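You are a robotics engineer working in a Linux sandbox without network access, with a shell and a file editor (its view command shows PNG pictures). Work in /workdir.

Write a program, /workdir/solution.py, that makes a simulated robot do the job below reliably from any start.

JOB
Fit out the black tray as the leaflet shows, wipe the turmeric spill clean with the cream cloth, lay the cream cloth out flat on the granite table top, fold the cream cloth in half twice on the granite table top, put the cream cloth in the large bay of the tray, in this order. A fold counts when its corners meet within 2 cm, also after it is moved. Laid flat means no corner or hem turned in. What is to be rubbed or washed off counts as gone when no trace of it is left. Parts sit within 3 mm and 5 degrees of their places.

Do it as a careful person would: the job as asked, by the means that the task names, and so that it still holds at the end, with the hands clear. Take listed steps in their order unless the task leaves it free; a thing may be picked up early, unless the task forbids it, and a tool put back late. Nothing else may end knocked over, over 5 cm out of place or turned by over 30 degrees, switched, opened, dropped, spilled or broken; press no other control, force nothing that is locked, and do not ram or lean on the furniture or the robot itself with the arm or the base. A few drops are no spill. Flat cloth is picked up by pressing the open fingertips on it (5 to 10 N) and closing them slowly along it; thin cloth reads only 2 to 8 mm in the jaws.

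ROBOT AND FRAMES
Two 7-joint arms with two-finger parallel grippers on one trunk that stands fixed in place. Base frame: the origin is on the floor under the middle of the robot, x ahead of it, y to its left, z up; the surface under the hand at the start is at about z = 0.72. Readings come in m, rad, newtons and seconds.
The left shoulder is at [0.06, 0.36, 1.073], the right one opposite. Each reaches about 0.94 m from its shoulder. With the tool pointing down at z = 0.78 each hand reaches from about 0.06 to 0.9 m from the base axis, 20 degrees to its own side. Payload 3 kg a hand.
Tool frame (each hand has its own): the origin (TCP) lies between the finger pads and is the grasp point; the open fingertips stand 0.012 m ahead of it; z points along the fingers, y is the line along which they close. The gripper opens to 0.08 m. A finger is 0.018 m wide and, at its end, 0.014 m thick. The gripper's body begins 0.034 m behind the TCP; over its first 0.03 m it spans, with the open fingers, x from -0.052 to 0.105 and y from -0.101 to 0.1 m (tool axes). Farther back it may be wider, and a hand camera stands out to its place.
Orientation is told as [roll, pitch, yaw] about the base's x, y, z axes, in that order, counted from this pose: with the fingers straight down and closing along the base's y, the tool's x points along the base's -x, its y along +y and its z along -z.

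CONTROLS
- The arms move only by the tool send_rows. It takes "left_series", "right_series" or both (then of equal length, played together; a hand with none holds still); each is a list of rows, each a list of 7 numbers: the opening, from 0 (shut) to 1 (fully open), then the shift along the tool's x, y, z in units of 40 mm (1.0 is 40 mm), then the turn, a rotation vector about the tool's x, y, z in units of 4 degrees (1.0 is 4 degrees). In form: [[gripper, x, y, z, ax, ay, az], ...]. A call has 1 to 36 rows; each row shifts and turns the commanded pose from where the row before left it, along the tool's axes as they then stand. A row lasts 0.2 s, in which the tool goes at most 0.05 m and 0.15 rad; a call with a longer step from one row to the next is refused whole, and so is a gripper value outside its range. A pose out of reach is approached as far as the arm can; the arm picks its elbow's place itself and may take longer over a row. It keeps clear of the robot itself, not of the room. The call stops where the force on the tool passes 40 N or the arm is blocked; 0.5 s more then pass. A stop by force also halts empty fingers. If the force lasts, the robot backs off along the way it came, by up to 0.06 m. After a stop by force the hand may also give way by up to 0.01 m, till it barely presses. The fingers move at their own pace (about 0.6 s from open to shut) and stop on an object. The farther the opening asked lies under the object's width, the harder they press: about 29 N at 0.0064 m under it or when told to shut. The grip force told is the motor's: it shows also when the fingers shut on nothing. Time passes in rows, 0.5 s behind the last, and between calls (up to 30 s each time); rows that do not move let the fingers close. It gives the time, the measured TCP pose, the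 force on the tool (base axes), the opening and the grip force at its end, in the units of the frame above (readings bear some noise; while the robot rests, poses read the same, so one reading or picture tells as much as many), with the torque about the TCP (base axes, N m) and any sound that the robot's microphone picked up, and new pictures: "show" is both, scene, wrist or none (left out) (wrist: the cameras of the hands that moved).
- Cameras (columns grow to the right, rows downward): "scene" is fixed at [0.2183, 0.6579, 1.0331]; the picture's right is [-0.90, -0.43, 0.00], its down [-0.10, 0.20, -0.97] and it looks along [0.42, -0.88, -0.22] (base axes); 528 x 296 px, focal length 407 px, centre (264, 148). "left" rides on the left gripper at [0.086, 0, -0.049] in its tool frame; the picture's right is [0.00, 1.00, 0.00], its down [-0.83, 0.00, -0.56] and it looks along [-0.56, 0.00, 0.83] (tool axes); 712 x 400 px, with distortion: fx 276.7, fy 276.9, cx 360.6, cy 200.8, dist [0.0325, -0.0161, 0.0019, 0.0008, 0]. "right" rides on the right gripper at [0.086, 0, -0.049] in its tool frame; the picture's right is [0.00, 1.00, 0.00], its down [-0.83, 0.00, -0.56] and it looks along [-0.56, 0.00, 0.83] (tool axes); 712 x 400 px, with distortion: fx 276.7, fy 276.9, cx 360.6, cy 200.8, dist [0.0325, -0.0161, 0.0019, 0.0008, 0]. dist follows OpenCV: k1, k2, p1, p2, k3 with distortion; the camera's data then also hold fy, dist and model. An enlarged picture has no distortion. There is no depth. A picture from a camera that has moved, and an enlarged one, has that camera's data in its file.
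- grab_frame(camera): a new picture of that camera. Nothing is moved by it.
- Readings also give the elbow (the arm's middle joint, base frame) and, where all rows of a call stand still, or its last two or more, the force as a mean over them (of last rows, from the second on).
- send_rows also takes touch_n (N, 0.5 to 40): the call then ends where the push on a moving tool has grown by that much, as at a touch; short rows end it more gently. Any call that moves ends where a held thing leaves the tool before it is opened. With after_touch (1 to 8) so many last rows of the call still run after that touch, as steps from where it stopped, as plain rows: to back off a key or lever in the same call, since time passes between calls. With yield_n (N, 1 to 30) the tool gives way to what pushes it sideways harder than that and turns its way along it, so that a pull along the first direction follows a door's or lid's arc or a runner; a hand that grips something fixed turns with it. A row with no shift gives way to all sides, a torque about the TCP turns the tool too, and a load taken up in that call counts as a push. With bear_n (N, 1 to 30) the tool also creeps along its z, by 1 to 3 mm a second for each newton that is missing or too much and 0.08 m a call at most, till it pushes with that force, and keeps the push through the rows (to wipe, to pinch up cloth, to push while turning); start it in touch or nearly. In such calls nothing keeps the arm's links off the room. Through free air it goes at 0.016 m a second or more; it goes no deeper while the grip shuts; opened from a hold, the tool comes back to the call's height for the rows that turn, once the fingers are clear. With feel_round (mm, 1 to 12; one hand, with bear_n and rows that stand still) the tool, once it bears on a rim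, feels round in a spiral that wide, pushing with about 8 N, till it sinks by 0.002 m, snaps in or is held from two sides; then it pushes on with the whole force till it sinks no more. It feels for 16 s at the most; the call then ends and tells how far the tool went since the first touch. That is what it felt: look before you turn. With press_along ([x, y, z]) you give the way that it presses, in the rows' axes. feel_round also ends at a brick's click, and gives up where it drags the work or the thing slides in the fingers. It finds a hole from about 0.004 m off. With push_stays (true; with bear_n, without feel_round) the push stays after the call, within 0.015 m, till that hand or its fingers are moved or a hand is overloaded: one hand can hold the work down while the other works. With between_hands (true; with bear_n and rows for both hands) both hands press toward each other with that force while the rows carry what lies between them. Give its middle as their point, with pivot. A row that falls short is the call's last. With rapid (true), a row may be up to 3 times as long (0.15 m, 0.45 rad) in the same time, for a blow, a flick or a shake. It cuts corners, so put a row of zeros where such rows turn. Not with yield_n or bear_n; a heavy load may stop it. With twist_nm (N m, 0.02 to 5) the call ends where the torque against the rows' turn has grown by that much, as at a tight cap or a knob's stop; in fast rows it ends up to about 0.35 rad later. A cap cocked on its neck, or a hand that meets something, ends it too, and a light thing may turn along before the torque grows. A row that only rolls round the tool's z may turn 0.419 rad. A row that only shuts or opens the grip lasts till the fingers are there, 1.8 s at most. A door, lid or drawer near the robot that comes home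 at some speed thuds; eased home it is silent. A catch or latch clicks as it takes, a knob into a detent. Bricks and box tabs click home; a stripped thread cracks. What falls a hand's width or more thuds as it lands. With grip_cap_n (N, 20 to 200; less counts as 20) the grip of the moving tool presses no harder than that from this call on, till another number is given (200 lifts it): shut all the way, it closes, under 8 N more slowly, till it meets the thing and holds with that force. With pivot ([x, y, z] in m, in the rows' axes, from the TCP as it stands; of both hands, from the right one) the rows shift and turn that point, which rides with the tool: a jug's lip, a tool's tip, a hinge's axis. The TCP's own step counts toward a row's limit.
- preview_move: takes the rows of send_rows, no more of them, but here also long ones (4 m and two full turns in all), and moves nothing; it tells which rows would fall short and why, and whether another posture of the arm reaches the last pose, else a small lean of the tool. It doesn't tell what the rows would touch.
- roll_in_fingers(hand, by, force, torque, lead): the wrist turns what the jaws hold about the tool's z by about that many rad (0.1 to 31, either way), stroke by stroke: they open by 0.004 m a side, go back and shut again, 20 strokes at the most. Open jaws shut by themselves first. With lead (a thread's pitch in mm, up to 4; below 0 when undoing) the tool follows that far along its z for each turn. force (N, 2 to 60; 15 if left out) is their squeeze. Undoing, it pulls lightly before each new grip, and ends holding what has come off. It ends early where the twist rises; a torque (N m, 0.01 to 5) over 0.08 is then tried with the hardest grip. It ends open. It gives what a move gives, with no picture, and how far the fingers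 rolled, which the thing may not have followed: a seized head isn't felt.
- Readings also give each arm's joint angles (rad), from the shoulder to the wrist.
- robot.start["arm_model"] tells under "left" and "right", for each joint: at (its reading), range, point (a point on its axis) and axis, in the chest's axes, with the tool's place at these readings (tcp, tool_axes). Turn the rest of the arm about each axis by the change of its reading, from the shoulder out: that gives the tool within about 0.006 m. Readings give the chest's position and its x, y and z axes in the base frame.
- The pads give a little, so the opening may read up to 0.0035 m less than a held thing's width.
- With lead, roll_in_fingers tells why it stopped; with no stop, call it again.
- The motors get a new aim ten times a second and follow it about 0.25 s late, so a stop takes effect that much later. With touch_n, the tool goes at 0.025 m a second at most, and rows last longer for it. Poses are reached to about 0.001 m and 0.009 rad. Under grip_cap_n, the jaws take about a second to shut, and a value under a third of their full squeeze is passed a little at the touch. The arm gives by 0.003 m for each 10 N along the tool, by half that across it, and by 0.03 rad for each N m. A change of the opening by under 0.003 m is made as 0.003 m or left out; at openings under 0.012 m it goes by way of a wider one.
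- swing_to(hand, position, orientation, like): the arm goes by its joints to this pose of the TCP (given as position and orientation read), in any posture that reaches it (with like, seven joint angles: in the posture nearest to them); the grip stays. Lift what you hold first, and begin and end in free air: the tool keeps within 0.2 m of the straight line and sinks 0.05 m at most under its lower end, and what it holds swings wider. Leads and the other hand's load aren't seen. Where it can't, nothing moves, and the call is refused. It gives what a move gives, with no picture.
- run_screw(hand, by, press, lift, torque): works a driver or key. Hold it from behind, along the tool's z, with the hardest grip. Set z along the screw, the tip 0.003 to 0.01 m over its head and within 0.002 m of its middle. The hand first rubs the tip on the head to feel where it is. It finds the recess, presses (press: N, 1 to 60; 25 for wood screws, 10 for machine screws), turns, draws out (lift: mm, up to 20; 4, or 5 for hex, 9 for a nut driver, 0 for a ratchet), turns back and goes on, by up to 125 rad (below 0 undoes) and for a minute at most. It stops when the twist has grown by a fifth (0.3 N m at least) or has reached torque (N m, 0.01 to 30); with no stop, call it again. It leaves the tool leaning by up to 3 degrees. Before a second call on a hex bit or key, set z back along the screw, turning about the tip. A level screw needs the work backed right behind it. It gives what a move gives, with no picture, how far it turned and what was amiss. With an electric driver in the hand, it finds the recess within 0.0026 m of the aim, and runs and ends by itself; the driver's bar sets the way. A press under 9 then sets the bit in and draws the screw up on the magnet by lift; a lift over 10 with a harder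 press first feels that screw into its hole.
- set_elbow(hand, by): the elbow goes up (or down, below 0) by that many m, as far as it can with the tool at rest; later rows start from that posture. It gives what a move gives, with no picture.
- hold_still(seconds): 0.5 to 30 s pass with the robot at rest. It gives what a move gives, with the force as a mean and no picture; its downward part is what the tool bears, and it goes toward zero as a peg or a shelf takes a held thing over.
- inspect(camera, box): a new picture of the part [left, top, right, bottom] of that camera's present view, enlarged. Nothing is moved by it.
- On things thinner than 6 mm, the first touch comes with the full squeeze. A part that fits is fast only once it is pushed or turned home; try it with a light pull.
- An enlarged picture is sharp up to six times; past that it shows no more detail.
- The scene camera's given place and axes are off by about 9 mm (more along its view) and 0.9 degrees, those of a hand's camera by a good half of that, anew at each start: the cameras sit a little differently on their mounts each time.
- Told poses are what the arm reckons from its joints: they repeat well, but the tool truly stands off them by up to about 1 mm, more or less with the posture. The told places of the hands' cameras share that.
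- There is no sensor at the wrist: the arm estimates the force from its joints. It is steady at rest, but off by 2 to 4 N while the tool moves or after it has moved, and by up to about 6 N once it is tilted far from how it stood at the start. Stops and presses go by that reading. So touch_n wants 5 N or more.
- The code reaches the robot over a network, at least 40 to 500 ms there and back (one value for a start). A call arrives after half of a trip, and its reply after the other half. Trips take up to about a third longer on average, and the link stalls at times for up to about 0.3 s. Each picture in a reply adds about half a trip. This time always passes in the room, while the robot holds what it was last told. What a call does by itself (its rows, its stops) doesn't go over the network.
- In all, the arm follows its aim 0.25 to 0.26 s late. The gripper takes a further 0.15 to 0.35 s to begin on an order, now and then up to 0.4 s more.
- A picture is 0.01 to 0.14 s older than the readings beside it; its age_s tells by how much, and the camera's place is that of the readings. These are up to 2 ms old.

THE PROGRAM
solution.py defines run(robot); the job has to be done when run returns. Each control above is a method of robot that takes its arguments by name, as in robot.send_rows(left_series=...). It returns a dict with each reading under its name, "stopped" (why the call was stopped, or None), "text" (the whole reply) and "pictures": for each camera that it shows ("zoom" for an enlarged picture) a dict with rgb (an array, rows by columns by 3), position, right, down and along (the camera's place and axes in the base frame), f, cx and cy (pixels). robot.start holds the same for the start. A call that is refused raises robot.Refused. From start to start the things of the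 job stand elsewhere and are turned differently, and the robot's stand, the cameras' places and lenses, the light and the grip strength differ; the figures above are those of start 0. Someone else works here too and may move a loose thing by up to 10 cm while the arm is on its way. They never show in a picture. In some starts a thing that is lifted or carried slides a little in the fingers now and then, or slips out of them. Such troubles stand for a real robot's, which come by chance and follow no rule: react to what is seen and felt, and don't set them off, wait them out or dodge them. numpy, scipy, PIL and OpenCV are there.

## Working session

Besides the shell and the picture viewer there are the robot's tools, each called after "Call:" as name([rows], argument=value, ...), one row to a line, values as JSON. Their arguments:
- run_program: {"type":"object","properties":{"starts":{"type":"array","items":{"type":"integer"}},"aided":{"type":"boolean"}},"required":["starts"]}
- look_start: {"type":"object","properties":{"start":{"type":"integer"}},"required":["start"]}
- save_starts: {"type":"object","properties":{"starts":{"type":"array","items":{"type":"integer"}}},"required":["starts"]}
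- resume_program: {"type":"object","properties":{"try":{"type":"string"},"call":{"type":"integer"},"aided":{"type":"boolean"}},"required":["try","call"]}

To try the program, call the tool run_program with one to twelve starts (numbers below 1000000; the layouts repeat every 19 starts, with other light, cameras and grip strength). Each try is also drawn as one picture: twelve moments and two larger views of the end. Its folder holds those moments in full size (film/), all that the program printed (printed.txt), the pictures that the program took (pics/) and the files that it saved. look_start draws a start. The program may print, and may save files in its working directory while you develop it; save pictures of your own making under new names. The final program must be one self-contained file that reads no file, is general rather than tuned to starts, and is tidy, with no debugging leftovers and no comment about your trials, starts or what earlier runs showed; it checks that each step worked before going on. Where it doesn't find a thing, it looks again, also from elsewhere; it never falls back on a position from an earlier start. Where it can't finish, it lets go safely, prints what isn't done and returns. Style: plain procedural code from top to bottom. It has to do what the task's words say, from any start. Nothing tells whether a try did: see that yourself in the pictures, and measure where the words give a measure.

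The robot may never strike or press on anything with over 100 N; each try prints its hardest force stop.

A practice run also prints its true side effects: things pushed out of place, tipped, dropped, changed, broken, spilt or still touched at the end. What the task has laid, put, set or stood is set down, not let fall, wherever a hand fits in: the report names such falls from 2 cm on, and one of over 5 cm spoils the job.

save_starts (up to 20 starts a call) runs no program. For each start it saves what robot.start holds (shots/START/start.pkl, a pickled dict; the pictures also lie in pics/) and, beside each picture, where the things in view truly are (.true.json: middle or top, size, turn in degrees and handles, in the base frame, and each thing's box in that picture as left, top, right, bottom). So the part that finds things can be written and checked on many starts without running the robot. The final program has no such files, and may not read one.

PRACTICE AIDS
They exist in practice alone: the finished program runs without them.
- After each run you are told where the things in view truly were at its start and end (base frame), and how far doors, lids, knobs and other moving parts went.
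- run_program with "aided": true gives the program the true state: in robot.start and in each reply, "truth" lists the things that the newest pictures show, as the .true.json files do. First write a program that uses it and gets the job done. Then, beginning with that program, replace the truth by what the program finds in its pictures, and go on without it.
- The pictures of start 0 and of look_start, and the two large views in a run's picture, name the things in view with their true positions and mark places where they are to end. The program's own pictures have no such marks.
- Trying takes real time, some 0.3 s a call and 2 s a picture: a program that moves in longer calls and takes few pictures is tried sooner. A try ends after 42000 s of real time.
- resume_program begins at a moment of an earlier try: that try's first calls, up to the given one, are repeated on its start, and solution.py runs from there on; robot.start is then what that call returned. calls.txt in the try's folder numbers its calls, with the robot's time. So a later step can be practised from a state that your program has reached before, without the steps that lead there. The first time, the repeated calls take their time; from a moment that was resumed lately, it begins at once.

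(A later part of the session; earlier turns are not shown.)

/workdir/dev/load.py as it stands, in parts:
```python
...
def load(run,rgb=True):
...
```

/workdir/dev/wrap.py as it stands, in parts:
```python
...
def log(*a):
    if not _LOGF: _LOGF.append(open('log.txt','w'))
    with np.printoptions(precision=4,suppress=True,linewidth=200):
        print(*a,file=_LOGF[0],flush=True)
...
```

```bash
cd /workdir && cat src/60_fold.py; cat dev/wrap.py
```

```text
# ---------------------------------------------------------------- folding

OUTWARD = np.array([0.0, 1.0])          # over the table's left edge, the only one with room
CLAMP_ROLL = 1.1
STRIP = np.array([0.138, 0.36])         # the cloth folded once, across and along the red band
STACK = np.array([0.141, 0.18])         # and folded twice
STACK_HOLD = -0.022                     # it is held this far from its middle, toward its corners


def has_size(cloth, size, slack):
    """Whether a folded cloth's sides are as long as they are when its corners meet."""
    corners = corners_of(cloth, folded_yaw(cloth))
    sides = np.linalg.norm(corners - np.roll(corners, -1, axis=0), axis=1)
    log("size", np.round(1000 * (sides - np.tile(size, 2))))
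    return (abs(sides - np.tile(size, 2)) < np.tile(slack, 2)).all()


def fold_once(cloth):
    """Carry the far corners over onto the near ones and stroke them down."""
    far_left, left, right, far_right = corners_of(cloth, 0)
    if not pinch_corners(cloth, far_left, far_right, 0.02, -0.017, 0.04):
        return False
    span = SHEET[0] - 0.044
    rising = ((0.1, 0.053, 0), (0.3, 0.09, -0.05), (0.62, 0.097, -0.12))
    falling = ((0.52, 0.071, -0.24), (1, 0.032, -0.3))
    for arc in (rising, falling):
        if arc is falling:
            left, right = spot_corner("left", left, (-1, 1)), spot_corner("right", right, (-1, -1))
            log("near", left, right)
        start, start_way, _ = bar_now()
        hem, way = (left + right) / 2, heading(left - right) - np.pi / 2
        end = hem + spin(way)[:2, :2] @ (0.036, -0.002)
        if not bar([(start + share * (end - start), TABLE + height,
                     start_way + share * (way - start_way), span, lean)
                    for share, height, lean in arc], speed=0.12, settle=1):
            lay_down()
            return False
    set_jaws(HANDS, JAW, rows=1)
    bar([(end - 0.01 * direction(way), HOVER, way, span, -0.15)], speed=0.1)
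    peek("rel1")
    state["grip"].update(left=0.0, right=0.0)
    stroke = ([(0.08, HOVER)] + [(0.08, STROKE)] * 3
              + [(-0.012, STROKE), (-0.02, STROKE + 0.01), (-0.02, HOVER)])
    bar([(hem + inside * direction(way), z, way, SHEET[0] - 0.03, 0) for inside, z in stroke], speed=0.08)
    state["cloth"] = hem + STRIP[0] / 2 * direction(way)
    peek("s"); dump_state("fold1")
    return True


def edge_pose(xy, height, roll):
    """The left hand with its fingertips over a point and its wrist tipped to the left."""
    return tips_at(at(xy, TABLE + height), tipped(tool(), OUTWARD, roll))


def clamp_pose(spot, width):
    """The left hand at the table's edge; as its jaws shut, the lower finger rises beside the edge."""
    position, axes = edge_pose(spot, 0.003, CLAMP_ROLL)
    sunk = np.sin(CLAMP_ROLL) - 0.34
    return position - width * (axes[:, 1] / 2 + sunk * UP), axes, width


def clamp_spot():
    """Where along the table's edge the left hand can come in from outside."""
    y = find_table_edge() + 0.005
    for x in np.arange(0.52, 0.39, -0.01):
        if reachable("left", *clamp_pose((x, y + 0.075), JAW)[:2]):
            break
    return np.array([x, y])


def reach_edge(cloth, spot, width, **other_hand):
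    """Bring the open jaws round the cloth where it sticks out over the table's edge."""
    position, axes, state["grip"]["left"] = clamp_pose(spot, width)
    outside = position + at(0.055 * OUTWARD, 0)
    return (travel({"left": (at(outside, TABLE + 0.1), axes), **other_hand})
            and cloth_in_place(cloth, "left") and move("left", outside, axes)
            and move("left", position, axes, speed=0.08, settle=1))


def clamp(spot, width):
    """Shut the jaws flat on all layers of the cloth."""
    play({"left": [clamp_pose(spot, width * max(0, 1 - row / 7)) for row in range(1, 11)]})
    log("WIDTH", opening("left"))
    return holds_cloth("left")


def leave_edge(spot, width):
    """Take the empty hand back out from under the cloth and up."""
    if pose("left")[0][2] < HOVER:
        position, axes, state["grip"]["left"] = clamp_pose(spot + 0.055 * OUTWARD, width)
        follow({"left": [(position, axes), (at(position, TABLE + 0.1), axes)]}, speed=0.08)


def withdraw(width):
    """Open the jaws a little and draw them off the cloth backward."""
    set_jaws(["left"], width, rows=2)
    position, axes = pose("left")
    move("left", position - 0.04 * axes[:, 2], speed=0.08)


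def fold_again():
    """Slide one end of the strip over the table's edge, take it there and lay it on the other."""
    spot, inset, length = state["spot"], 0.063, None
    for _ in range(8):
        cloth = scan_cloth()
        if length is None and not has_size(cloth, STRIP, (0.012, 0.017)):
            return False
        _, outer, inner, _ = corners_of(cloth, folded_yaw(cloth))
        length = length or np.linalg.norm(outer - inner)
        goal = spot + (-inset, 0.017 - length)
        turn = wrap(np.pi / 2 - heading(outer - inner))
        log("strip", inner - goal, turn, length)
        if np.abs(inner - goal).max() > 0.005 or abs(turn) > 0.035:
            shift_cloth(cloth, inner, goal, turn)
            continue
        start = np.array([outer[0] + inset, spot[1]])
        lookout = at(inner + (0.02, -0.15), TABLE + 0.2), tool(0, 0.4)
        if reach_edge(cloth, start, 0.06, right=lookout):
            # The right camera watches how far the closing jaws draw the strip in.
            drawn = -spot_hem("right", inner)
            if clamp(start, 0.06):
                drawn += spot_hem("right", inner)
                break
        leave_edge(start, 0.06)
    else:
        return False
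    log("drawn", drawn)
    park("right")
    end = inner + (inset, 0.023 + 2 * drawn)
    arc = [edge_pose(start + share * (end - start), height, roll)
           for share, height, roll in ((0.01, 0.022, 0.9), (0.06, 0.045, 0.5), (0.16, 0.062, 0),
                                       (0.32, 0.07, -0.45), (0.55, 0.07, -0.7), (0.85, 0.055, -0.7),
                                       (1, 0.031, -0.6))]
    follow({"left": arc}, speed=0.1)
    peek("arc")
    withdraw(0.025)
    state["cloth"] = inner + STACK / 2
    return has_size(scan_cloth(), STACK, (0.02, 0.02))


def fold_cloth():
    """Lay the cloth out flat and fold it twice; a fold that went askew is shaken out again."""
    if "spot" not in state:
        state["spot"] = clamp_spot()
    dump_state("edge")
    for _ in range(4):
        cloth = lay_flat()
        dump_state("flat")
        if fold_once(cloth) and fold_again():
            return
    raise RuntimeError("the corners of the folded cloth would not meet")


# ---------------------------------------------------------------- stowing

def slide_tray(goal):
    """Take the tray by its left rim and slide it past the leaflet to a frame; gives a view of it."""
    handle, corners = np.array([0.0, 0.103, 0.024]), standing_box(TRAY_SIZE)
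    for _ in range(4):
        unwind()
        tray = state["tray"]
        lane = min(tray[0][0], goal[0][0])
        frames = [tray, *[(at((lane, end[0][1]), TABLE), end[1]) for end in (tray, goal)], goal]
        route = [(placed(frame, handle), frame[1] @ tool()) for frame in frames]
        view = look_from("right", placed(tray, (-0.07, 0.07, 0.11)), tray[1] @ tool(0, 0.4))
        if tray_in_place(view):
            state["grip"]["right"] = 0.02
            move("right", route[0][0] + 0.025 * UP, route[0][1], speed=0.12, settle=1)
            if move("right", route[0][0], speed=0.03, touch_n=10):
                set_jaws(["right"], 0.0, rows=2, grip_cap_n=25)
            log("WIDTH", opening("right"))
            if 0.001 < opening("right") < 0.008:
                follow({"right": route[1:]}, speed=0.09, settle=1)
                position, yaw = pose("right")[0], tool_yaw(pose("right")[1])
                state["tray"] = frame_on_table(position - spin(yaw) @ handle, yaw)
            let_go("right", 0.02)
        state["grip"]["right"] = JAW
        view = locate_tray(close=False)
        log("tray off", placed(state["tray"], PINS[0]) - placed(goal, PINS[0]))
        if abs(placed(state["tray"], corners) - placed(goal, corners)).max() < 0.02:
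            return view
    raise RuntimeError("the tray could not be slid to its place")


def take_stack():
    """Slide the folded cloth till its open side sticks out over the table's edge; take it there."""
    spot, width = state["spot"], None
    for _ in range(10):
        cloth = scan_cloth()
        centre, turn = cloth["centre"], wrap(-np.pi / 2 - folded_yaw(cloth))
        x, y = ((cloth["outline"] - centre) @ spin(-turn)[:2, :2]).T
        sides = y[abs(x - STACK_HOLD) < 0.012]
        width = width or np.ptp(sides)
        goal = spot + (-STACK_HOLD, 0.024 - width - sides.min())
        log("stack", centre - goal, turn, width)
        if abs(turn) > 0.3:
            clear = np.minimum(centre, spot - (0, 0.15))
            slide_cloth(cloth, [(centre, 0), (clear, turn / 2), (spot - (0, 0.13), turn)])
        elif np.abs((centre - goal) * (0.3, 1)).max() > 0.004 or abs(turn) > 0.08:
            slide_cloth(cloth, [(centre, 0), (goal, turn)])
        else:
            start = np.array([centre[0] + STACK_HOLD, spot[1]])
            dump_state("overhang")
            if reach_edge(cloth, start, JAW) and clamp(start, JAW):
                return start
            leave_edge(start, JAW)
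    raise RuntimeError("the folded cloth could not be taken up")


def lay_in_bay(start):
    """Turn the held cloth over toward the tray, draw it in over the rim and set it down."""
    tray, lane = state["tray"], LARGE_BAY[0] + STACK_HOLD + 0.006
    rising = ((0.003, 0.025, 0.9), (0.017, 0.05, 0.5), (0.045, 0.075, 0), (0.09, 0.1, -0.3))
    falling = ((0.17, 0.1, -0.5), (0.09, 0.085, -0.7), (0.01, 0.058, -0.7), (-0.031, 0.035, -0.6))
    path = ([edge_pose(start - (0, y), height, roll) for y, height, roll in rising]
            + [edge_pose(placed(tray, (lane, y, 0)), height, roll) for y, height, roll in falling])
    peek("held")
    follow({"left": path}, speed=0.1)
    log("WIDTH", opening("left")); peek("in")
    state["cloth"] = pose("left")[0][:2] + 0.04 * OUTWARD
    withdraw(0.028)


def bay_gap(points):
    """How far points on the table lie outside the large bay."""
    points = within(state["tray"], np.insert(points, 2, TABLE, axis=1)) - LARGE_BAY
    return (abs(points[:, :2]) - BAY_SIZE / 2).max(1)


def is_stowed(cloth):
    log("bay", bay_gap(cloth["outline"]).max())
    return bay_gap(cloth["outline"]).max() < 0.008 and has_size(cloth, STACK, (0.024, 0.026))


def draw_off_tray():
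    """Pinch up a cloth that came to lie badly, and draw it to the left till it is off the tray."""
    for _ in range(5):
        cloth = scan_cloth()
        if bay_gap(cloth["outline"]).min() > 0.04:
            return
        points = to_world(MAP, np.argwhere(cloth["depth"] > 0.4 * cloth["depth"].max()))
        spot = points[np.argmax(20 * np.minimum(abs(bay_gap(points)), 0.042) - points[:, 1])]
        if pinch_up(cloth, {"left": (spot, tool(), 0.04)}, TABLE + TIP + 0.016):
            end = np.array([0.52, min(spot[1] + 0.42, state["spot"][1] - 0.12)])
            way = [at(spot, TABLE + 0.13), at(end - (0, 0.1), TABLE + 0.13), at(end, STROKE + 0.01)]
            follow({"left": [(position, tool()) for position in way]}, speed=0.12)
            state["cloth"] = pose("left")[0][:2] - 0.06 * OUTWARD
            set_jaws(["left"], 0.05, rows=1)


def stow():
    """Only the left hand can take the folded cloth, and it does not reach the tray: so the tray
    is drawn near for that and then put back."""
    for last in (False, False, True):
        state["grip"]["right"] = JAW
        locate_tray(close=False)
        home = state["tray"]
        near = min(0.6, room()[0] - 0.19), min(0.0, state["cloth"][1] - 0.27)
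        slide_tray(frame_on_table(near, 0.0))
        try:
            lay_in_bay(take_stack())
            stays = last or is_stowed(scan_cloth())
            if not stays:
                draw_off_tray()
        finally:
            locate_tray(close=False)
            view = slide_tray(home)
        if stays:
            break
        fold_cloth()
    state["parts"] = {name: seat_of(name) for name in PARTS}
    for name in ("tub", "scourer"):
        if not part_is_seated(name, view, 0.006):
            state["seated"].remove(name)
            fit_part(name)
    state["cloth"] = placed(state["tray"], LARGE_BAY)[:2]
    if not is_stowed(scan_cloth()):
        raise RuntimeError("the cloth did not come to lie folded in the bay")


# ---- development wrapper ----
import pickle as _pk, time as _tm, traceback as _tb
_LOGF=[]; CAP=1300
def log(*a):
    if not _LOGF: _LOGF.append(open('log.txt','w'))
    with np.printoptions(precision=4,suppress=True,linewidth=200):
        print(*a,file=_LOGF[0],flush=True)
class _Spy:
    def __init__(s,robot):
        s._r=robot; s.start=robot.start; s.Refused=robot.Refused; s._f=open('calls.pkl','wb'); s.n=0; s.T={}; s.t0=_tm.time()
        s._keep('start',{},robot.start)
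    def _keep(s,name,kw,r):
        d={k:v for k,v in r.items() if k!='pictures'}
        d['pictures']={c:{k:v for k,v in p.items() if k!='rgb'} for c,p in (r.get('pictures') or {}).items()}
        _pk.dump((name,kw,d),s._f); s._f.flush()
        for x in r.get('truth') or []: s.T[x['name']]=x
        if 'time' in r and name!='start':
            hs=[h for h in ('left','right') if h+'_series' in kw or kw.get('hand')==h]
            log('  #%d'%s.n,r['time'],name[:5],{k:v for k,v in kw.items() if 'series' not in k and k not in('position','orientation','like')} or '',*['%s %s %s F%s w%s'%(h[0].upper(),r[h+'_position'],r[h+'_orientation'],r[h+'_contact_force'],r[h+'_grip_width']) for h in hs],r['stopped'] or '',*[l for l in r['text'].split('\n') if not l.startswith(('time','left_','right_','chest','stopped')) and 'joints allow' not in l])
        elif name!='start': log('  #%d'%s.n,name,kw.get('camera',''),*[(x['own_corners'],x['lies_open']) for x in r.get('truth') or [] if 'cloth' in x['name']],*['SPILL' for x in r.get('truth') or [] if 'spill' in x['name']])
    def __getattr__(s,name):
        f=getattr(s._r,name)
        def g(**kw):
            if state['reading'].get('time',0)-s.start.get('time',0)>CAP: raise SystemError('time cap')
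            r=f(**kw); s.n+=1; s._keep(name,kw,r); return r
        return g
_run=run
def run(robot):
    spy=_Spy(robot)
    try: _run(spy)
    except Exception:
        log(_tb.format_exc()); print('EXC',_tb.format_exc().split('\n')[-2])
    finally: log('wall',_tm.time()-spy.t0)

def dump_state(tag=''):
    t=state['robot'].T.get('cream cloth')
    log('STAGE',tag,state['robot'].n,state['reading'].get('time'))
    if t: log('TRUTH',tag,t['own_corners'],t['lies_open'],t['top_z'])
    _pk.dump({k:v for k,v in state.items() if k not in ('robot','reading')},open('state_%s.pkl'%tag,'wb'))
def peek(tag):
    if state['robot'].T:
        state['robot'].grab_frame(camera='left'); t=state['robot'].T['cream cloth']; log('TRUTH',tag,t['own_corners'],t['lies_open'],t['top_z'])
def begin(robot):
    state.clear()
    state.update(robot=robot, reading=robot.start, grip={hand: JAW for hand in HANDS}, mount={}, grey={}, tray=None, parts={}, seated=set(), fallen={})
```

```bash
cd /workdir && sed -n 1,140p runs/091_start465/log.txt | cut -c1-260
```

```text
  #1 1.8 send_ {'show': 'wrist'} L [0.5999, 0.2002, 1.0005] [-0.002, 0.449, -0.002] F[0.9, 1.7, 0.2] w0.08 R [0.6, -0.2001, 1.0] [0.0, 0.452, 0.002] F[0.7, -0.3, -0.9] w0.08 
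  #2 6.0 send_ {'show': 'wrist'} L [0.5797, 0.3606, 0.8997] [0.002, 0.005, -1.499] F[0.7, 0.0, 1.4] w0.08 R [0.5795, -0.3597, 0.9003] [-0.005, -0.002, 1.499] F[-0.1, -0.4, -1.9] w0.08 
  #3 9.2 send_ {'show': 'wrist'} L [0.4199, 0.1893, 0.9012] [0.002, -0.003, -2.7] F[0.6, 0.1, 0.0] w0.08 R [0.4206, -0.1899, 0.9002] [0.007, 0.0, 2.698] F[-0.3, -1.2, -0.5] w0.08 
  #4 13.7 send_ {'show': 'wrist'} L [0.3602, 0.3603, 0.9003] [-0.002, -0.003, -0.499] F[0.6, -0.3, 0.2] w0.08 R [0.3607, -0.3598, 0.8992] [0.005, -0.005, 0.504] F[-0.5, 0.9, -0.3] w0.08 
  #5 16.3 send_ {'show': 'wrist'} L [0.4598, 0.1989, 1.0395] [0.005, -0.147, 0.0] F[0.4, -0.6, 1.0] w0.08 R [0.4595, -0.1999, 1.0394] [-0.002, -0.147, 0.0] F[-0.7, 1.0, 0.9] w0.08 
mount [ 0.0047  0.0076 -0.0002  0.0078  0.0016  0.0073] [65.7207 66.0684 66.6104]
mount [-0.0008  0.0077 -0.0088  0.0074  0.     -0.008 ] [79.2188 79.75   78.8857]
leaflet [0.858 0.005 0.72 ]
  part rack [ 0.7298 -0.0272  0.752 ] 26.0 3.27 0.0
  part rack [ 0.7591 -0.0484  0.724 ] 29.6 0.99 0.0
  part rack [ 0.7635 -0.0514  0.72  ] 29.7 0.99 0.0
  part tub [0.684 0.082 0.752] -0.0 0.77 0.0
  part tub [0.7145 0.07   0.724 ] 0.0 0.51 0.0
  part tub [0.7189 0.0683 0.72  ] 0.0 0.48 0.0
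  part scourer [ 0.6224 -0.0325  0.752 ] 110.8 3.69 0.0
  part scourer [ 0.6436 -0.052   0.724 ] 106.5 1.04 0.0
  part scourer [ 0.6467 -0.055   0.72  ] 106.4 1.05 0.0
  part rack [ 0.7335 -0.0622  0.752 ] 29.7 3.63 0.0
  part rack [ 0.7622 -0.0511  0.724 ] 30.4 1.71 0.0
  part rack [ 0.7667 -0.0494  0.72  ] 30.5 1.64 0.0
  part tub [0.6844 0.0433 0.752 ] 0.0 1.05 0.0
  part tub [0.715  0.0667 0.724 ] -0.0 0.72 0.0
  part tub [0.7193 0.07   0.72  ] -0.0 0.69 0.0
  part scourer [ 0.6243 -0.0674  0.752 ] 104.9 4.23 0.0
  part scourer [ 0.6437 -0.0553  0.724 ] 105.7 0.9 0.0
  part scourer [ 0.6468 -0.0537  0.72  ] 105.7 0.91 0.0
STAGE begun 5 16.3
  #6 22.8 send_  L [0.3813, 0.48, 0.9893] [0.0, -0.002, 0.0] F[0.3, -0.2, -1.2] w0.08 
  #7 25.9 send_  R [0.7751, -0.327, 0.8413] [-0.002, -0.003, -0.002] F[-1.8, 0.7, 0.5] w0.08 
  #8 grab_frame right
rim [ 0.6454 -0.3336  0.72  ] 0.23 [60. 42.] 104
tray [[ 0.6459 -0.3337]
 [ 0.6458 -0.3336]
 [ 0.6459 -0.334 ]] -0.061780666078439565
grasp rack right True [ 0.7667 -0.0494  0.752 ] [0.07 0.  ] [-0. -0. -1.] 0.53
  #9 27.2 send_  R [0.7749, -0.328, 0.8799] [-0.002, -0.005, -0.002] F[-1.2, -0.2, -2.3] w0.08 
  #10 29.4 send_  R [0.7676, -0.0496, 0.8804] [0.0, 0.005, 0.531] F[-0.8, 0.1, -0.9] w0.08 
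  #11 30.7 send_  R [0.7665, -0.0483, 0.8116] [0.002, -0.002, 0.529] F[-0.6, 0.7, -0.3] w0.08 
  #12 grab_frame right
  part rack [ 0.7613 -0.0519  0.752 ] 29.7 12.92 0.0
  part rack [ 0.7629 -0.0504  0.724 ] 30.0 0.82 0.0
  part rack [ 0.7641 -0.0498  0.72  ] 29.9 0.41 0.0
  part tub [0.7156 0.0262 0.752 ] -0.0 7.2 0.0
  part tub [0.7178 0.0673 0.724 ] -0.0 0.98 0.0
  part tub [0.7187 0.0728 0.72  ] 0.0 1.53 0.0
  part scourer [ 0.6536 -0.0741  0.752 ] 106.6 0.13 0.76
  part scourer [ 0.6465 -0.0551  0.724 ] 107.3 0.07 0.76
  part scourer [ 0.6455 -0.0524  0.72  ] 107.4 0.08 0.76
  #13 32.8 send_  R [0.7639, -0.0496, 0.781] [0.002, -0.004, 0.529] F[-0.5, 0.9, 0.3] w0.0699 
  #14 34.6 send_ {'touch_n': 10} R [0.7646, -0.0503, 0.7522] [0.002, -0.004, 0.52] F[-0.6, -0.2, -1.0] w0.0699 
  #15 36.8 send_ {'grip_cap_n': 25} R [0.7646, -0.0503, 0.7518] [-0.003, 0.0, 0.518] F[-0.1, -0.5, -0.1] w0.0513 
  #16 38.0 hold_ {'seconds': 0.5} 
  #17 39.3 send_  R [0.7647, -0.0509, 0.7953] [-0.005, 0.0, 0.52] F[-0.4, -1.0, -1.8] w0.0513 
  #18 43.6 send_  R [0.7605, -0.2962, 0.7957] [0.005, 0.0, 1.564] F[-0.7, 0.7, -1.4] w0.0513 
  #19 grab_frame right
hold rack [0.0001 0.     0.0318] [-0.0006  0.001   0.0315] [-0.001   0.0089 -0.0046] 0.00026453716913792656 0.0
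in place [21. 34.]
  #20 45.5 send_  R [0.7621, -0.2977, 0.7714] [-0.005, -0.009, 1.58] F[-0.8, 0.7, -0.3] w0.0513 
  #21 46.8 send_  R [0.7623, -0.2978, 0.7715] [0.007, -0.012, 1.571] F[-0.4, -0.1, 0.1] w0.0513 
  #22 49.6 send_ {'touch_n': 7} R [0.7618, -0.2971, 0.7556] [-0.002, 0.0, 1.569] F[-2.5, 0.7, 2.5] w0.0513 
standing 0.0001478939343380059
  #23 50.5 send_  R [0.762, -0.2971, 0.7557] [0.002, -0.002, 1.571] F[-1.3, 0.4, 1.0] w0.0513 
  #24 51.8 send_  R [0.7619, -0.2971, 0.7555] [0.0, 0.0, 1.578] F[-3.1, 0.3, 2.6] w0.0539 
  #25 53.1 send_  R [0.7621, -0.2973, 0.7838] [-0.009, -0.005, 1.58] F[0.4, -0.7, -5.5] w0.0534 
  #26 54.6 send_  R [0.7622, -0.2975, 0.8238] [0.004, -0.009, 1.579] F[-0.4, 1.2, -0.1] w0.0798 
  #27 55.7 send_  R [0.7607, -0.297, 0.8219] [-0.003, 0.004, 1.579] F[-1.0, 1.0, -0.3] w0.0798 
  #28 grab_frame right
  #29 56.9 send_  R [0.7607, -0.2974, 0.8396] [-0.003, 0.004, 1.579] F[0.1, 1.2, -2.3] w0.0798 
  #30 60.3 send_  R [0.7805, -0.3284, 0.8395] [0.0, -0.002, 0.0] F[-1.8, 1.6, -1.4] w0.0798 
  #31 grab_frame right
rim [ 0.6512 -0.3252  0.72  ] -1.98 [48. 41.] 92
tray [[ 0.6751 -0.3199]
 [ 0.6762 -0.3175]
 [ 0.6749 -0.3222]] -4.538085819939079
  part rack [ 0.7757 -0.2998  0.724 ] 88.9 1.56 0.0
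  part rack [ 0.7729 -0.3017  0.724 ] 87.2 1.46 0.0
seated rack [ 0.0055 -0.0094  0.    ] -0.7857014666193558
  #32 61.6 send_  R [0.7806, -0.3281, 0.8496] [0.0, -0.002, 0.0] F[0.8, 0.3, -0.7] w0.0798 
  #33 65.2 send_  R [0.781, -0.3284, 0.8506] [0.002, 0.199, 1.599] F[-0.3, 0.4, -1.4] w0.0798 
  #34 grab_frame right
  part rack [ 0.775  -0.3075  0.752 ] 88.4 7.55 0.0
  part rack [ 0.7738 -0.3003  0.724 ] 87.3 0.52 0.0
grasp rack right True [ 0.7738 -0.3003  0.756 ] [0.07 0.  ] [-0.  0. -1.] 1.52
  #35 66.9 send_  R [0.7738, -0.3008, 0.8161] [-0.002, -0.002, 1.52] F[-0.7, 1.2, -1.4] w0.0798 
  #36 grab_frame right
  part rack [ 0.7736 -0.3054  0.752 ] 86.3 9.62 0.0
  part rack [ 0.7739 -0.3005  0.724 ] 87.4 0.47 0.0
  part scourer [ 0.6619 -0.112   0.752 ] 107.2 1.15 0.68
  part scourer [ 0.6458 -0.057   0.724 ] 106.7 0.99 0.68
  part scourer [ 0.6435 -0.0491  0.72  ] 106.6 0.97 0.68
  #37 68.9 send_  R [0.7734, -0.3, 0.7839] [0.002, -0.002, 1.525] F[-0.6, 0.5, 1.2] w0.0699 
  #38 70.7 send_ {'touch_n': 10} R [0.774, -0.3005, 0.7553] [-0.002, 0.005, 1.534] F[-1.1, -0.7, 0.3] w0.0699 
  #39 76.8 send_ {'grip_cap_n': 25} R [0.7736, -0.3009, 0.7551] [-0.002, 0.005, 1.534] F[-1.8, -0.4, -0.5] w0.0545 
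  #40 78.1 hold_ {'seconds': 0.5} 
  #41 79.4 send_  R [0.7744, -0.3012, 0.7943] [-0.009, 0.002, 1.534] F[-0.5, 0.7, -5.2] w0.0545 
  #42 82.1 send_  R [0.7668, -0.2924, 0.7954] [0.002, -0.004, 1.53] F[-0.5, 0.5, -3.7] w0.0545 
  #43 grab_frame right
hold rack [-0.0006  0.      0.0311] [ 0.0003 -0.0007  0.0304] [-0.0102 -0.0129 -0.    ] 0.0011503234196671025 0.0
in place [6. 4.]
  #44 83.6 send_  R [0.7675, -0.293, 0.8394] [0.002, -0.004, 1.529] F[0.8, 1.1, -5.0] w0.0545 
  #45 86.9 send_  R [0.7859, -0.3239, 0.8412] [-0.014, 0.007, -0.03] F[1.1, 0.6, -4.6] w0.0545 
  #46 grab_frame right
rim [ 0.6665 -0.3449  0.72  ] -0.58 [28.  1.] 29
  #47 88.2 send_  R [0.7857, -0.3251, 0.8789] [-0.014, 0.01, -0.032] F[-0.8, -0.7, -5.9] w0.0545 
  #48 91.1 send_  R [0.4591, -0.2018, 1.0418] [0.009, -0.155, -0.002] F[-1.0, 0.0, -0.4] w0.0513 
  #49 grab_frame right
  part tub [0.6841 0.0426 0.752 ] 0.0 0.98 0.0
  part tub [0.7144 0.066  0.724 ] 0.0 0.6 0.0
  part tub [0.7187 0.0694 0.72  ] 0.0 0.55 0.0
  #50 94.4 send_  R [0.3817, -0.439, 0.991] [0.003, -0.002, -0.003] F[-0.3, 1.4, -0.2] w0.0513 
  #51 97.7 send_  L [0.4592, 0.2011, 1.0404] [-0.004, -0.15, 0.0] F[-0.2, -0.5, 0.6] w0.08 
  #52 grab_frame left
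  part tub [0.6846 0.082  0.752 ] -0.0 0.67 0.0
  part tub [0.7151 0.0698 0.724 ] -0.0 0.4 0.0
  part tub [0.7195 0.0681 0.72  ] -0.0 0.37 0.0
  #53 100.4 send_  L [0.38, 0.4803, 0.9906] [-0.004, -0.001, -0.002] F[-0.1, -0.3, 0.6] w0.08 
  #54 104.3 send_  R [0.4972, -0.0497, 1.0383] [-0.009, 0.402, 0.002] F[0.3, 0.7, -0.9] w0.0513 
  #55 grab_frame right
  #56 107.4 send_  R [0.6001, -0.3503, 1.0378] [0.003, 0.201, 0.0] F[-0.1, 0.8, -0.6] w0.0513 
  #57 grab_frame right
  part tub [0.7016 0.0327 0.752 ] -0.0 1.06 0.0
  part tub [0.7168 0.0663 0.724 ] -0.0 0.86 0.0
  part tub [0.719  0.0711 0.72  ] 0.0 0.86 0.0
  #58 111.8 send_  R [0.5928, -0.2101, 0.8407] [-0.002, 0.001, 1.786] F[-1.1, -0.3, -1.1] w0.0513 
  #59 grab_frame right
  #60 113.0 send_  R [0.5931, -0.2106, 0.8792] [0.0, 0.001, 1.786] F[-1.2, -0.2, -2.4] w0.051 
  #61 116.5 send_  R [0.3788, -0.4394, 0.9901] [0.003, -0.002, -0.002] F[-0.2, 0.1, -0.8] w0.051 
  #62 118.8 send_  L [0.5497, 0.3005, 1.0396] [0.002, 0.398, 0.002] F[0.1, 1.6, -1.1] w0.08 
  #63 grab_frame left
  part scourer [ 0.6939 -0.0503  0.724 ] 149.8 47.71 0.0
  part scourer [ 0.6952 -0.054   0.72  ] 149.8 47.32 0.0
  #64 123.1 send_  R [0.5292, 0.0406, 0.8391] [0.0, -0.004, 1.758] F[-0.2, 0.4, -1.7] w0.051 
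  #65 grab_frame right
rim [ 0.5742 -0.1091  0.72  ] 101.79 [16. 16.] 40
  #66 124.8 send_  R [0.5304, 0.0399, 0.7969] [-0.003, -0.003, 1.756] F[-1.5, 0.9, 5.1] w0.051 
  #67 128.6 send_  R [0.514, -0.0033, 0.7928] [0.007, 0.019, 0.21] F[-1.4, -0.1, 0.2] w0.051 
  #68 grab_frame right
hold rack [ 0.0003 -0.0007  0.0304] [-0.0014  0.0001  0.0374] [-0.0192 -0.0731 -0.0049] 0.00036790408243247155 0.0
  #69 130.2 send_  R [0.5166, -0.0049, 0.7772] [0.029, 0.079, 0.204] F[0.1, 0.5, -1.0] w0.051 
  #70 131.6 send_  R [0.5167, -0.0048, 0.7772] [0.027, 0.087, 0.213] F[-0.9, 0.0, -0.4] w0.051 
```

```bash
cd /workdir && ls runs/ | tail -30; ls runs/091_start465 runs/091_start465/pics | head -80; ls dev
```

```text
088_start422
088_start423
088_start425
088_start430
088_start434
088_start435
089_start420
089_start423
089_start424
089_start426
089_start427
089_start430
090_start420
090_start426
090_start428
090_start429
090_start430
090_start431
091_start456
091_start457
091_start458
091_start459
091_start460
091_start461
091_start462
091_start463
091_start464
091_start465
091_start466
091_start467
runs/091_start465:
calls.pkl
calls.txt
film
film.png
log.txt
pics
printed.txt
solution.py
state_begun.pkl

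runs/091_start465/pics:
000_left.json
000_left.png
000_right.json
000_right.png
000_scene.json
000_scene.png
001_left.json
001_left.png
001_right.json
001_right.png
002_left.json
002_left.png
002_right.json
002_right.png
004_left.json
004_left.png
004_right.json
004_right.png
005_left.json
005_left.png
005_right.json
005_right.png
007_left.json
007_left.png
007_right.json
007_right.png
011_right.json
011_right.png
016_right.json
016_right.png
025_right.json
025_right.png
036_right.json
036_right.png
039_right.json
039_right.png
043_right.json
043_right.png
046_right.json
046_right.png
055_right.json
055_right.png
058_right.json
058_right.png
062_right.json
062_right.png
066_left.json
066_left.png
070_right.json
070_right.png
073_right.json
073_right.png
075_right.json
075_right.png
080_left.json
080_left.png
083_right.json
083_right.png
086_right.json
086_right.png
098_right.json
098_right.png
103_right.json
103_right.png
109_left.json
109_left.png
115_right.json
115_right.png
after.py
all.py
build.sh
cal.py
cal004.pkl
dr.py
drop.py
e1.py
e2.py
e3.py
ed.py
ends.py
exp.py
f.py
f1.py
ft.py
g.sh
gaps.py
geo.py
h.py
holds.py
jt.py
k.py
l.sh
last.py
lg.sh
lib0.py
load.py
mont.py
mv.py
pics.py
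pk.py
r.sh
resume.py
rimv.py
s.sh
seats.py
some.py
sub.py
sv.py
sz.py
t.py
t.sh
t2.py
tab.py
tail.py
top.py
tr.py
tv.py
undef.py
v.sh
v11.sh
wrap.py
x1.py
x10.py
x11.py
x12.py
x2.py
x3.py
x4.py
x5.py
x6.py
x7.py
x8.py
x9.py
xl.py
xl2.py
xl3.py
y1.py
y10.py
y11.py
y12.py
y13.py
y14.py
y15.py
y16.py
y17.py
y18.py
y19.py
y2.py
y3.py
y4.py
y5.py
y6.py
y7.py
y8.py
y9.py
z1.py
```

```bash
cd /workdir && python3 -c "
from PIL import Image
import glob
fs=['025','036','039','043']
ims=[Image.open('runs/091_start465/pics/%s_right.png'%f) for f in fs]
W=Image.new('RGB',(1424,800))
for i,im in enumerate(ims): W.paste(im,((i%2)*712,(i//2)*400))
W.save('view/a.png')
"; cat dev/resume.py; cat dev/build.sh; cat dev/sub.py
```

```text
# resume.py STATE.pkl 'code' : development build that starts from a dumped state
import sys,pickle,base64,subprocess
b=base64.b64encode(open(sys.argv[1],'rb').read()).decode()
open('/tmp/res.py','w').write('''

def run(robot):
    import base64,pickle
    begin(robot); state.update(pickle.loads(base64.b64decode("%s")))
    if 'time' not in robot.start: state['reading']=robot.hold_still(seconds=0.5)
    for h in HANDS: state['grip'][h]=0.0 if state['reading'][h+'_finger_force']>5 else opening(h)
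'''%b+''.join('    '+l+'\n' for l in sys.argv[2].split('\n')))
subprocess.run(['dev/build.sh','/tmp/res.py'])
#!/bin/bash
# build.sh [extra files]: development build
cd /workdir; cat src/*.py "$@" dev/wrap.py > solution.py; python3 -m py_compile solution.py; date
def sub(path,old,new):
    s=open(path).read()
    assert s.count(old)==1,(path,s.count(old),old[:60])
    open(path,'w').write(s.replace(old,new))
def redef(path,name,new):
    "replace a top-level function"
    import re
    s=open(path).read()
    m=re.search(r'^def %s\(.*?(?=^\S(?<!\)))'%name,s+'\nX',re.S|re.M)
    a=m.start(); m2=re.compile(r'\n\n\n(?=\S)|\n*\Z').search(s,a); 
    end=m2.start()
    new=new.strip('\n')
    s=s[:a]+new+s[end:] if new else s[:a]+s[m2.end():]
    open(path,'w').write(s.rstrip('\n')+'\n')
```

View /workdir/view/a.png

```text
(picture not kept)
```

```bash
cd /workdir; for r in runs/091_start4*; do echo == $r; grep -n -m1 -A4 '^standing' $r/log.txt | cut -c1-130 | tail -4; grep -m2 '^rim' $r/log.txt; done
```

```text
== runs/091_start456
63-  #23 51.4 send_  R [0.7602, -0.447, 0.759] [0.017, 0.002, 1.573] F[-1.4, -0.4, 3.7] w0.0509 
64-  #24 53.2 send_  R [0.7599, -0.4471, 0.7579] [0.019, 0.002, 1.572] F[-1.7, -2.0, 1.0] w0.0547 
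65-  #25 54.7 send_  R [0.7597, -0.447, 0.7875] [0.019, 0.002, 1.572] F[0.2, -0.5, -0.8] w0.055 
66-  #26 56.1 send_  R [0.7598, -0.4469, 0.8226] [0.017, 0.002, 1.573] F[0.5, -0.9, -1.2] w0.08 
rim [ 0.6443 -0.4843  0.72  ] 0.32 [52. 38.] 101
rim [ 0.6446 -0.4839  0.72  ] 0.31 [50. 37.] 101
== runs/091_start457
59-  #23 57.4 send_  R [0.7606, -0.3987, 0.7565] [0.005, -0.003, 1.576] F[1.5, 1.3, 5.3] w0.0512 
60-  #24 59.4 send_  R [0.7605, -0.3991, 0.7558] [0.009, -0.012, 1.576] F[2.0, 0.0, 3.0] w0.0555 
61-  #25 61.0 send_  R [0.7602, -0.3996, 0.7855] [0.009, -0.012, 1.576] F[1.5, 0.7, 0.8] w0.0552 
62-  #26 62.6 send_  R [0.7604, -0.3988, 0.8218] [0.009, -0.012, 1.576] F[0.5, 0.6, 2.9] w0.08 
rim [ 0.6441 -0.4359  0.72  ] 0.24 [52. 41.] 103
rim [ 0.6466 -0.4357  0.72  ] 0.35 [58. 41.] 102
== runs/091_start458
89-  #33 65.7 send_  R [0.7604, -0.2492, 0.7563] [0.004, -0.01, 1.585] F[1.1, 0.0, -1.0] w0.0512 
90-  #34 66.9 send_  R [0.7601, -0.249, 0.7567] [0.004, -0.009, 1.585] F[1.9, -0.6, -1.7] w0.0554 
91-  #35 68.1 send_  R [0.76, -0.2492, 0.7865] [0.004, -0.01, 1.585] F[1.1, -0.7, -2.2] w0.0552 
92-  #36 69.4 send_  R [0.7608, -0.249, 0.8222] [0.004, -0.01, 1.585] F[1.3, 0.8, -0.4] w0.0801 
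rim [ 0.6437 -0.2864  0.72  ] 0.04 [54. 40.] 103
rim [ 0.6456 -0.286   0.72  ] 0.26 [60. 40.] 103
== runs/091_start459
62-  #23 47.0 send_  R [0.8105, -0.3473, 0.7563] [0.0, 0.002, 1.564] F[1.0, 0.6, 2.6] w0.0512 
63-  #24 48.6 send_  R [0.8104, -0.3473, 0.7564] [0.002, 0.003, 1.564] F[0.1, 0.5, 0.5] w0.0553 
64-  #25 49.8 send_  R [0.8097, -0.3474, 0.7859] [0.0, 0.003, 1.562] F[0.3, 0.8, -2.0] w0.0552 
65-  #26 51.1 send_  R [0.8102, -0.3474, 0.8221] [0.0, 0.003, 1.562] F[0.2, 0.7, -1.7] w0.08 
rim [ 0.6943 -0.3847  0.72  ] 0.1 [55. 28.] 104
rim [ 0.6969 -0.3841  0.72  ] -0.03 [58. 41.] 104
== runs/091_start460
62-  #23 58.6 send_  R [0.7607, -0.4002, 0.7568] [0.002, -0.016, 1.574] F[-0.4, 0.0, 2.2] w0.0512 
63-  #24 60.1 send_  R [0.7607, -0.4005, 0.7563] [0.003, -0.014, 1.576] F[1.7, -0.7, 1.5] w0.0554 
64-  #25 61.7 send_  R [0.7606, -0.4005, 0.7859] [0.002, -0.016, 1.576] F[0.8, -0.8, -0.8] w0.0554 
65-  #26 63.3 send_  R [0.7611, -0.3999, 0.8222] [0.002, -0.016, 1.576] F[0.0, -0.5, 1.0] w0.08 
rim [ 0.646  -0.4358  0.72  ] 0.34 [57. 34.] 98
rim [ 0.6483 -0.4353  0.72  ] 0.24 [59. 33.] 99
== runs/091_start461
62-  #23 50.0 send_  R [0.7618, -0.3484, 0.7562] [-0.002, -0.005, 1.569] F[0.2, 0.1, 1.8] w0.0513 
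63-  #24 51.2 send_  R [0.7618, -0.3485, 0.7564] [0.007, -0.005, 1.569] F[-1.0, -0.1, 2.9] w0.0553 
64-  #25 52.4 send_  R [0.7618, -0.349, 0.7857] [0.005, -0.006, 1.569] F[-1.4, 0.7, -0.4] w0.0553 
65-  #26 53.8 send_  R [0.7613, -0.348, 0.8216] [0.005, -0.006, 1.569] F[-2.4, -0.2, 0.8] w0.08 
rim [ 0.6447 -0.3831  0.72  ] 0.22 [48. 39.] 102
rim [ 0.6477 -0.3829  0.72  ] 0.24 [46. 37.] 102
== runs/091_start462
61-  #23 48.9 send_  R [0.8108, -0.3993, 0.7572] [0.004, -0.012, 1.569] F[-1.9, 0.0, 3.1] w0.0515 
62-  #24 50.1 send_  R [0.8108, -0.3999, 0.7561] [0.003, -0.012, 1.578] F[-0.1, 0.3, 1.1] w0.0554 
63-  #25 51.4 send_  R [0.81, -0.3998, 0.7863] [0.003, -0.012, 1.578] F[-1.1, -0.6, -0.9] w0.0554 
64-  #26 52.8 send_  R [0.8109, -0.3997, 0.8222] [0.003, -0.012, 1.578] F[-1.0, 0.2, 0.8] w0.08 
rim [ 0.6954 -0.4368  0.72  ] 0.34 [60. 39.] 102
rim [ 0.6975 -0.4358  0.72  ] 0.17 [55. 39.] 102
== runs/091_start463
61-  #23 47.0 send_  R [0.762, -0.3468, 0.7569] [-0.002, -0.012, 1.579] F[-0.9, 0.2, 2.6] w0.0515 
62-  #24 48.2 send_  R [0.7627, -0.3469, 0.7565] [0.005, -0.012, 1.577] F[0.3, 0.6, 3.6] w0.0554 
63-  #25 49.4 send_  R [0.7619, -0.3469, 0.7852] [0.003, -0.012, 1.577] F[-0.8, 0.2, -0.7] w0.0554 
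64-  #26 50.7 send_  R [0.7621, -0.347, 0.8224] [0.003, -0.012, 1.577] F[-0.8, 0.2, 0.6] w0.08 
rim [ 0.647  -0.3845  0.72  ] 0.05 [58. 36.] 100
rim [ 0.6505 -0.3842  0.72  ] -0.11 [60. 39.] 100
== runs/091_start464
90-  #38 70.8 send_  R [0.7625, -0.3487, 0.7628] [0.008, -0.002, 1.566] F[-3.1, -1.0, 4.9] w0.051 
91-  #39 72.7 send_  R [0.7625, -0.3487, 0.7628] [0.008, -0.002, 1.567] F[-1.1, -1.6, 1.6] w0.0549 
92-  #40 74.0 send_  R [0.7615, -0.3493, 0.7913] [0.014, -0.009, 1.566] F[-0.4, -0.1, -0.5] w0.0549 
93-  #41 75.4 send_  R [0.7622, -0.3488, 0.8221] [0.014, -0.009, 1.567] F[-0.6, -0.4, 0.2] w0.0801 
rim [ 0.6461 -0.3856  0.72  ] -0.14 [58. 39.] 102
rim [ 0.6458 -0.3853  0.72  ] -0.09 [60. 40.] 100
== runs/091_start465
62-  #23 50.5 send_  R [0.762, -0.2971, 0.7557] [0.002, -0.002, 1.571] F[-1.3, 0.4, 1.0] w0.0513 
63-  #24 51.8 send_  R [0.7619, -0.2971, 0.7555] [0.0, 0.0, 1.578] F[-3.1, 0.3, 2.6] w0.0539 
64-  #25 53.1 send_  R [0.7621, -0.2973, 0.7838] [-0.009, -0.005, 1.58] F[0.4, -0.7, -5.5] w0.0534 
65-  #26 54.6 send_  R [0.7622, -0.2975, 0.8238] [0.004, -0.009, 1.579] F[-0.4, 1.2, -0.1] w0.0798 
rim [ 0.6454 -0.3336  0.72  ] 0.23 [60. 42.] 104
rim [ 0.6512 -0.3252  0.72  ] -1.98 [48. 41.] 92
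== runs/091_start466
62-  #23 52.8 send_  R [0.8107, -0.251, 0.7568] [0.003, -0.016, 1.576] F[0.8, -0.6, 1.8] w0.0513 
63-  #24 54.7 send_  R [0.8103, -0.2508, 0.7562] [0.005, -0.016, 1.576] F[0.0, -2.3, 0.1] w0.0551 
64-  #25 56.1 send_  R [0.811, -0.2514, 0.7862] [0.003, -0.016, 1.574] F[2.3, -0.9, 1.7] w0.0555 
65-  #26 57.6 send_  R [0.8109, -0.2505, 0.8221] [0.003, -0.016, 1.576] F[1.8, -1.3, 0.7] w0.0802 
rim [ 0.6971 -0.2868  0.72  ] 0.88 [52. 34.] 101
rim [ 0.6963 -0.2855  0.72  ] -0.03 [58. 38.] 98
== runs/091_start467
58-  #23 51.5 send_  R [0.7603, -0.2997, 0.7561] [-0.001, -0.011, 1.566] F[1.1, 0.2, 1.5] w0.0514 
59-  #24 52.9 send_  R [0.7607, -0.2997, 0.7564] [-0.001, -0.011, 1.566] F[2.8, -0.3, 0.8] w0.0557 
60-  #25 54.4 send_  R [0.7602, -0.2997, 0.7861] [-0.001, -0.011, 1.566] F[1.0, 0.3, -0.3] w0.0554 
61-  #26 55.9 send_  R [0.7601, -0.2991, 0.8223] [-0.001, -0.011, 1.566] F[0.9, -1.1, -1.3] w0.08 
rim [ 0.6435 -0.3344  0.72  ] -0.05 [53. 37.] 99
rim [ 0.6454 -0.3341  0.72  ] -0.12 [50. 33.] 98
```

```bash
cd /workdir && cat runs/091_start465/printed.txt | cut -c1-300 | tail -20; ls shots | head -3; python3 -c "
import json,glob
f=sorted(glob.glob('shots/*/pics/*right*.true.json'))[0]
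print(f)
for x in json.load(open(f)): print(x)
" | cut -c1-600
```

```text
Stopped, because the rack would not sit in its place. Not done: fit out the tray; wipe the spill; lay out and fold the cloth; put the cloth in the bay.
0
1
10
shots/0/pics/000_right.true.json
time_s
things
```

```bash
cd /workdir && python3 - <<'E'
import glob,re,collections
# widths right after closing on a part, by part
W=collections.defaultdict(list)
for f in sorted(glob.glob('runs/*/log.txt')):
    name=None
    for l in open(f):
        if l.startswith('grasp '): name=l.split()[1]; direct=l.split()[3]
        m=re.search(r"'grip_cap_n': 25\}.* w([0-9.]+)",l)
        if m and name:
            W[name].append((float(m[1]),f.split('/')[1])); name=None
for n,v in W.items():
    v.sort(); print(n,len(v),'low',v[:3],'high',v[-14:])
E
```

```text
rack 182 low [(0.0, '082_start424'), (0.0, '088_start418'), (0.051, '091_start465')] high [(0.0515, '087_start421'), (0.0515, '088_start434'), (0.0515, '089_start426'), (0.0515, '089_start426'), (0.0515, '090_start426'), (0.0515, '090_start426'), (0.0515, '091_start462'), (0.0515, '091_start463'), (0.0517, '068_start2'), (0.0532, '083_start433'), (0.0534, '005_start15'), (0.0534, '068_start15'), (0.0545, '091_start465'), (0.0552, '076_start414')]
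tub 161 low [(0.0, '074_start9'), (0.0509, '091_start466'), (0.051, '076_start412')] high [(0.0515, '090_start431'), (0.0515, '091_start460'), (0.0515, '091_start462'), (0.0515, '091_start467'), (0.0515, '091_start467'), (0.0516, '068_start15'), (0.0516, '068_start15'), (0.0516, '089_start427'), (0.0516, '090_start428'), (0.0517, '082_start429'), (0.0517, '082_start429'), (0.0517, '090_start429'), (0.0517, '090_start429'), (0.0521, '086_start423')]
scourer 166 low [(0.0262, '088_start423'), (0.0493, '074_start391'), (0.0493, '076_start413')] high [(0.0496, '091_start458'), (0.0496, '091_start460'), (0.0497, '067_start38'), (0.0497, '068_start6'), (0.0497, '076_start402'), (0.0497, '082_start424'), (0.0498, '074_start386'), (0.0499, '086_start434'), (0.0499, '091_start462'), (0.05, '086_start423'), (0.0507, '089_start426'), (0.0512, '088_start435'), (0.0514, '088_start430'), (0.0531, '088_start423')]
```

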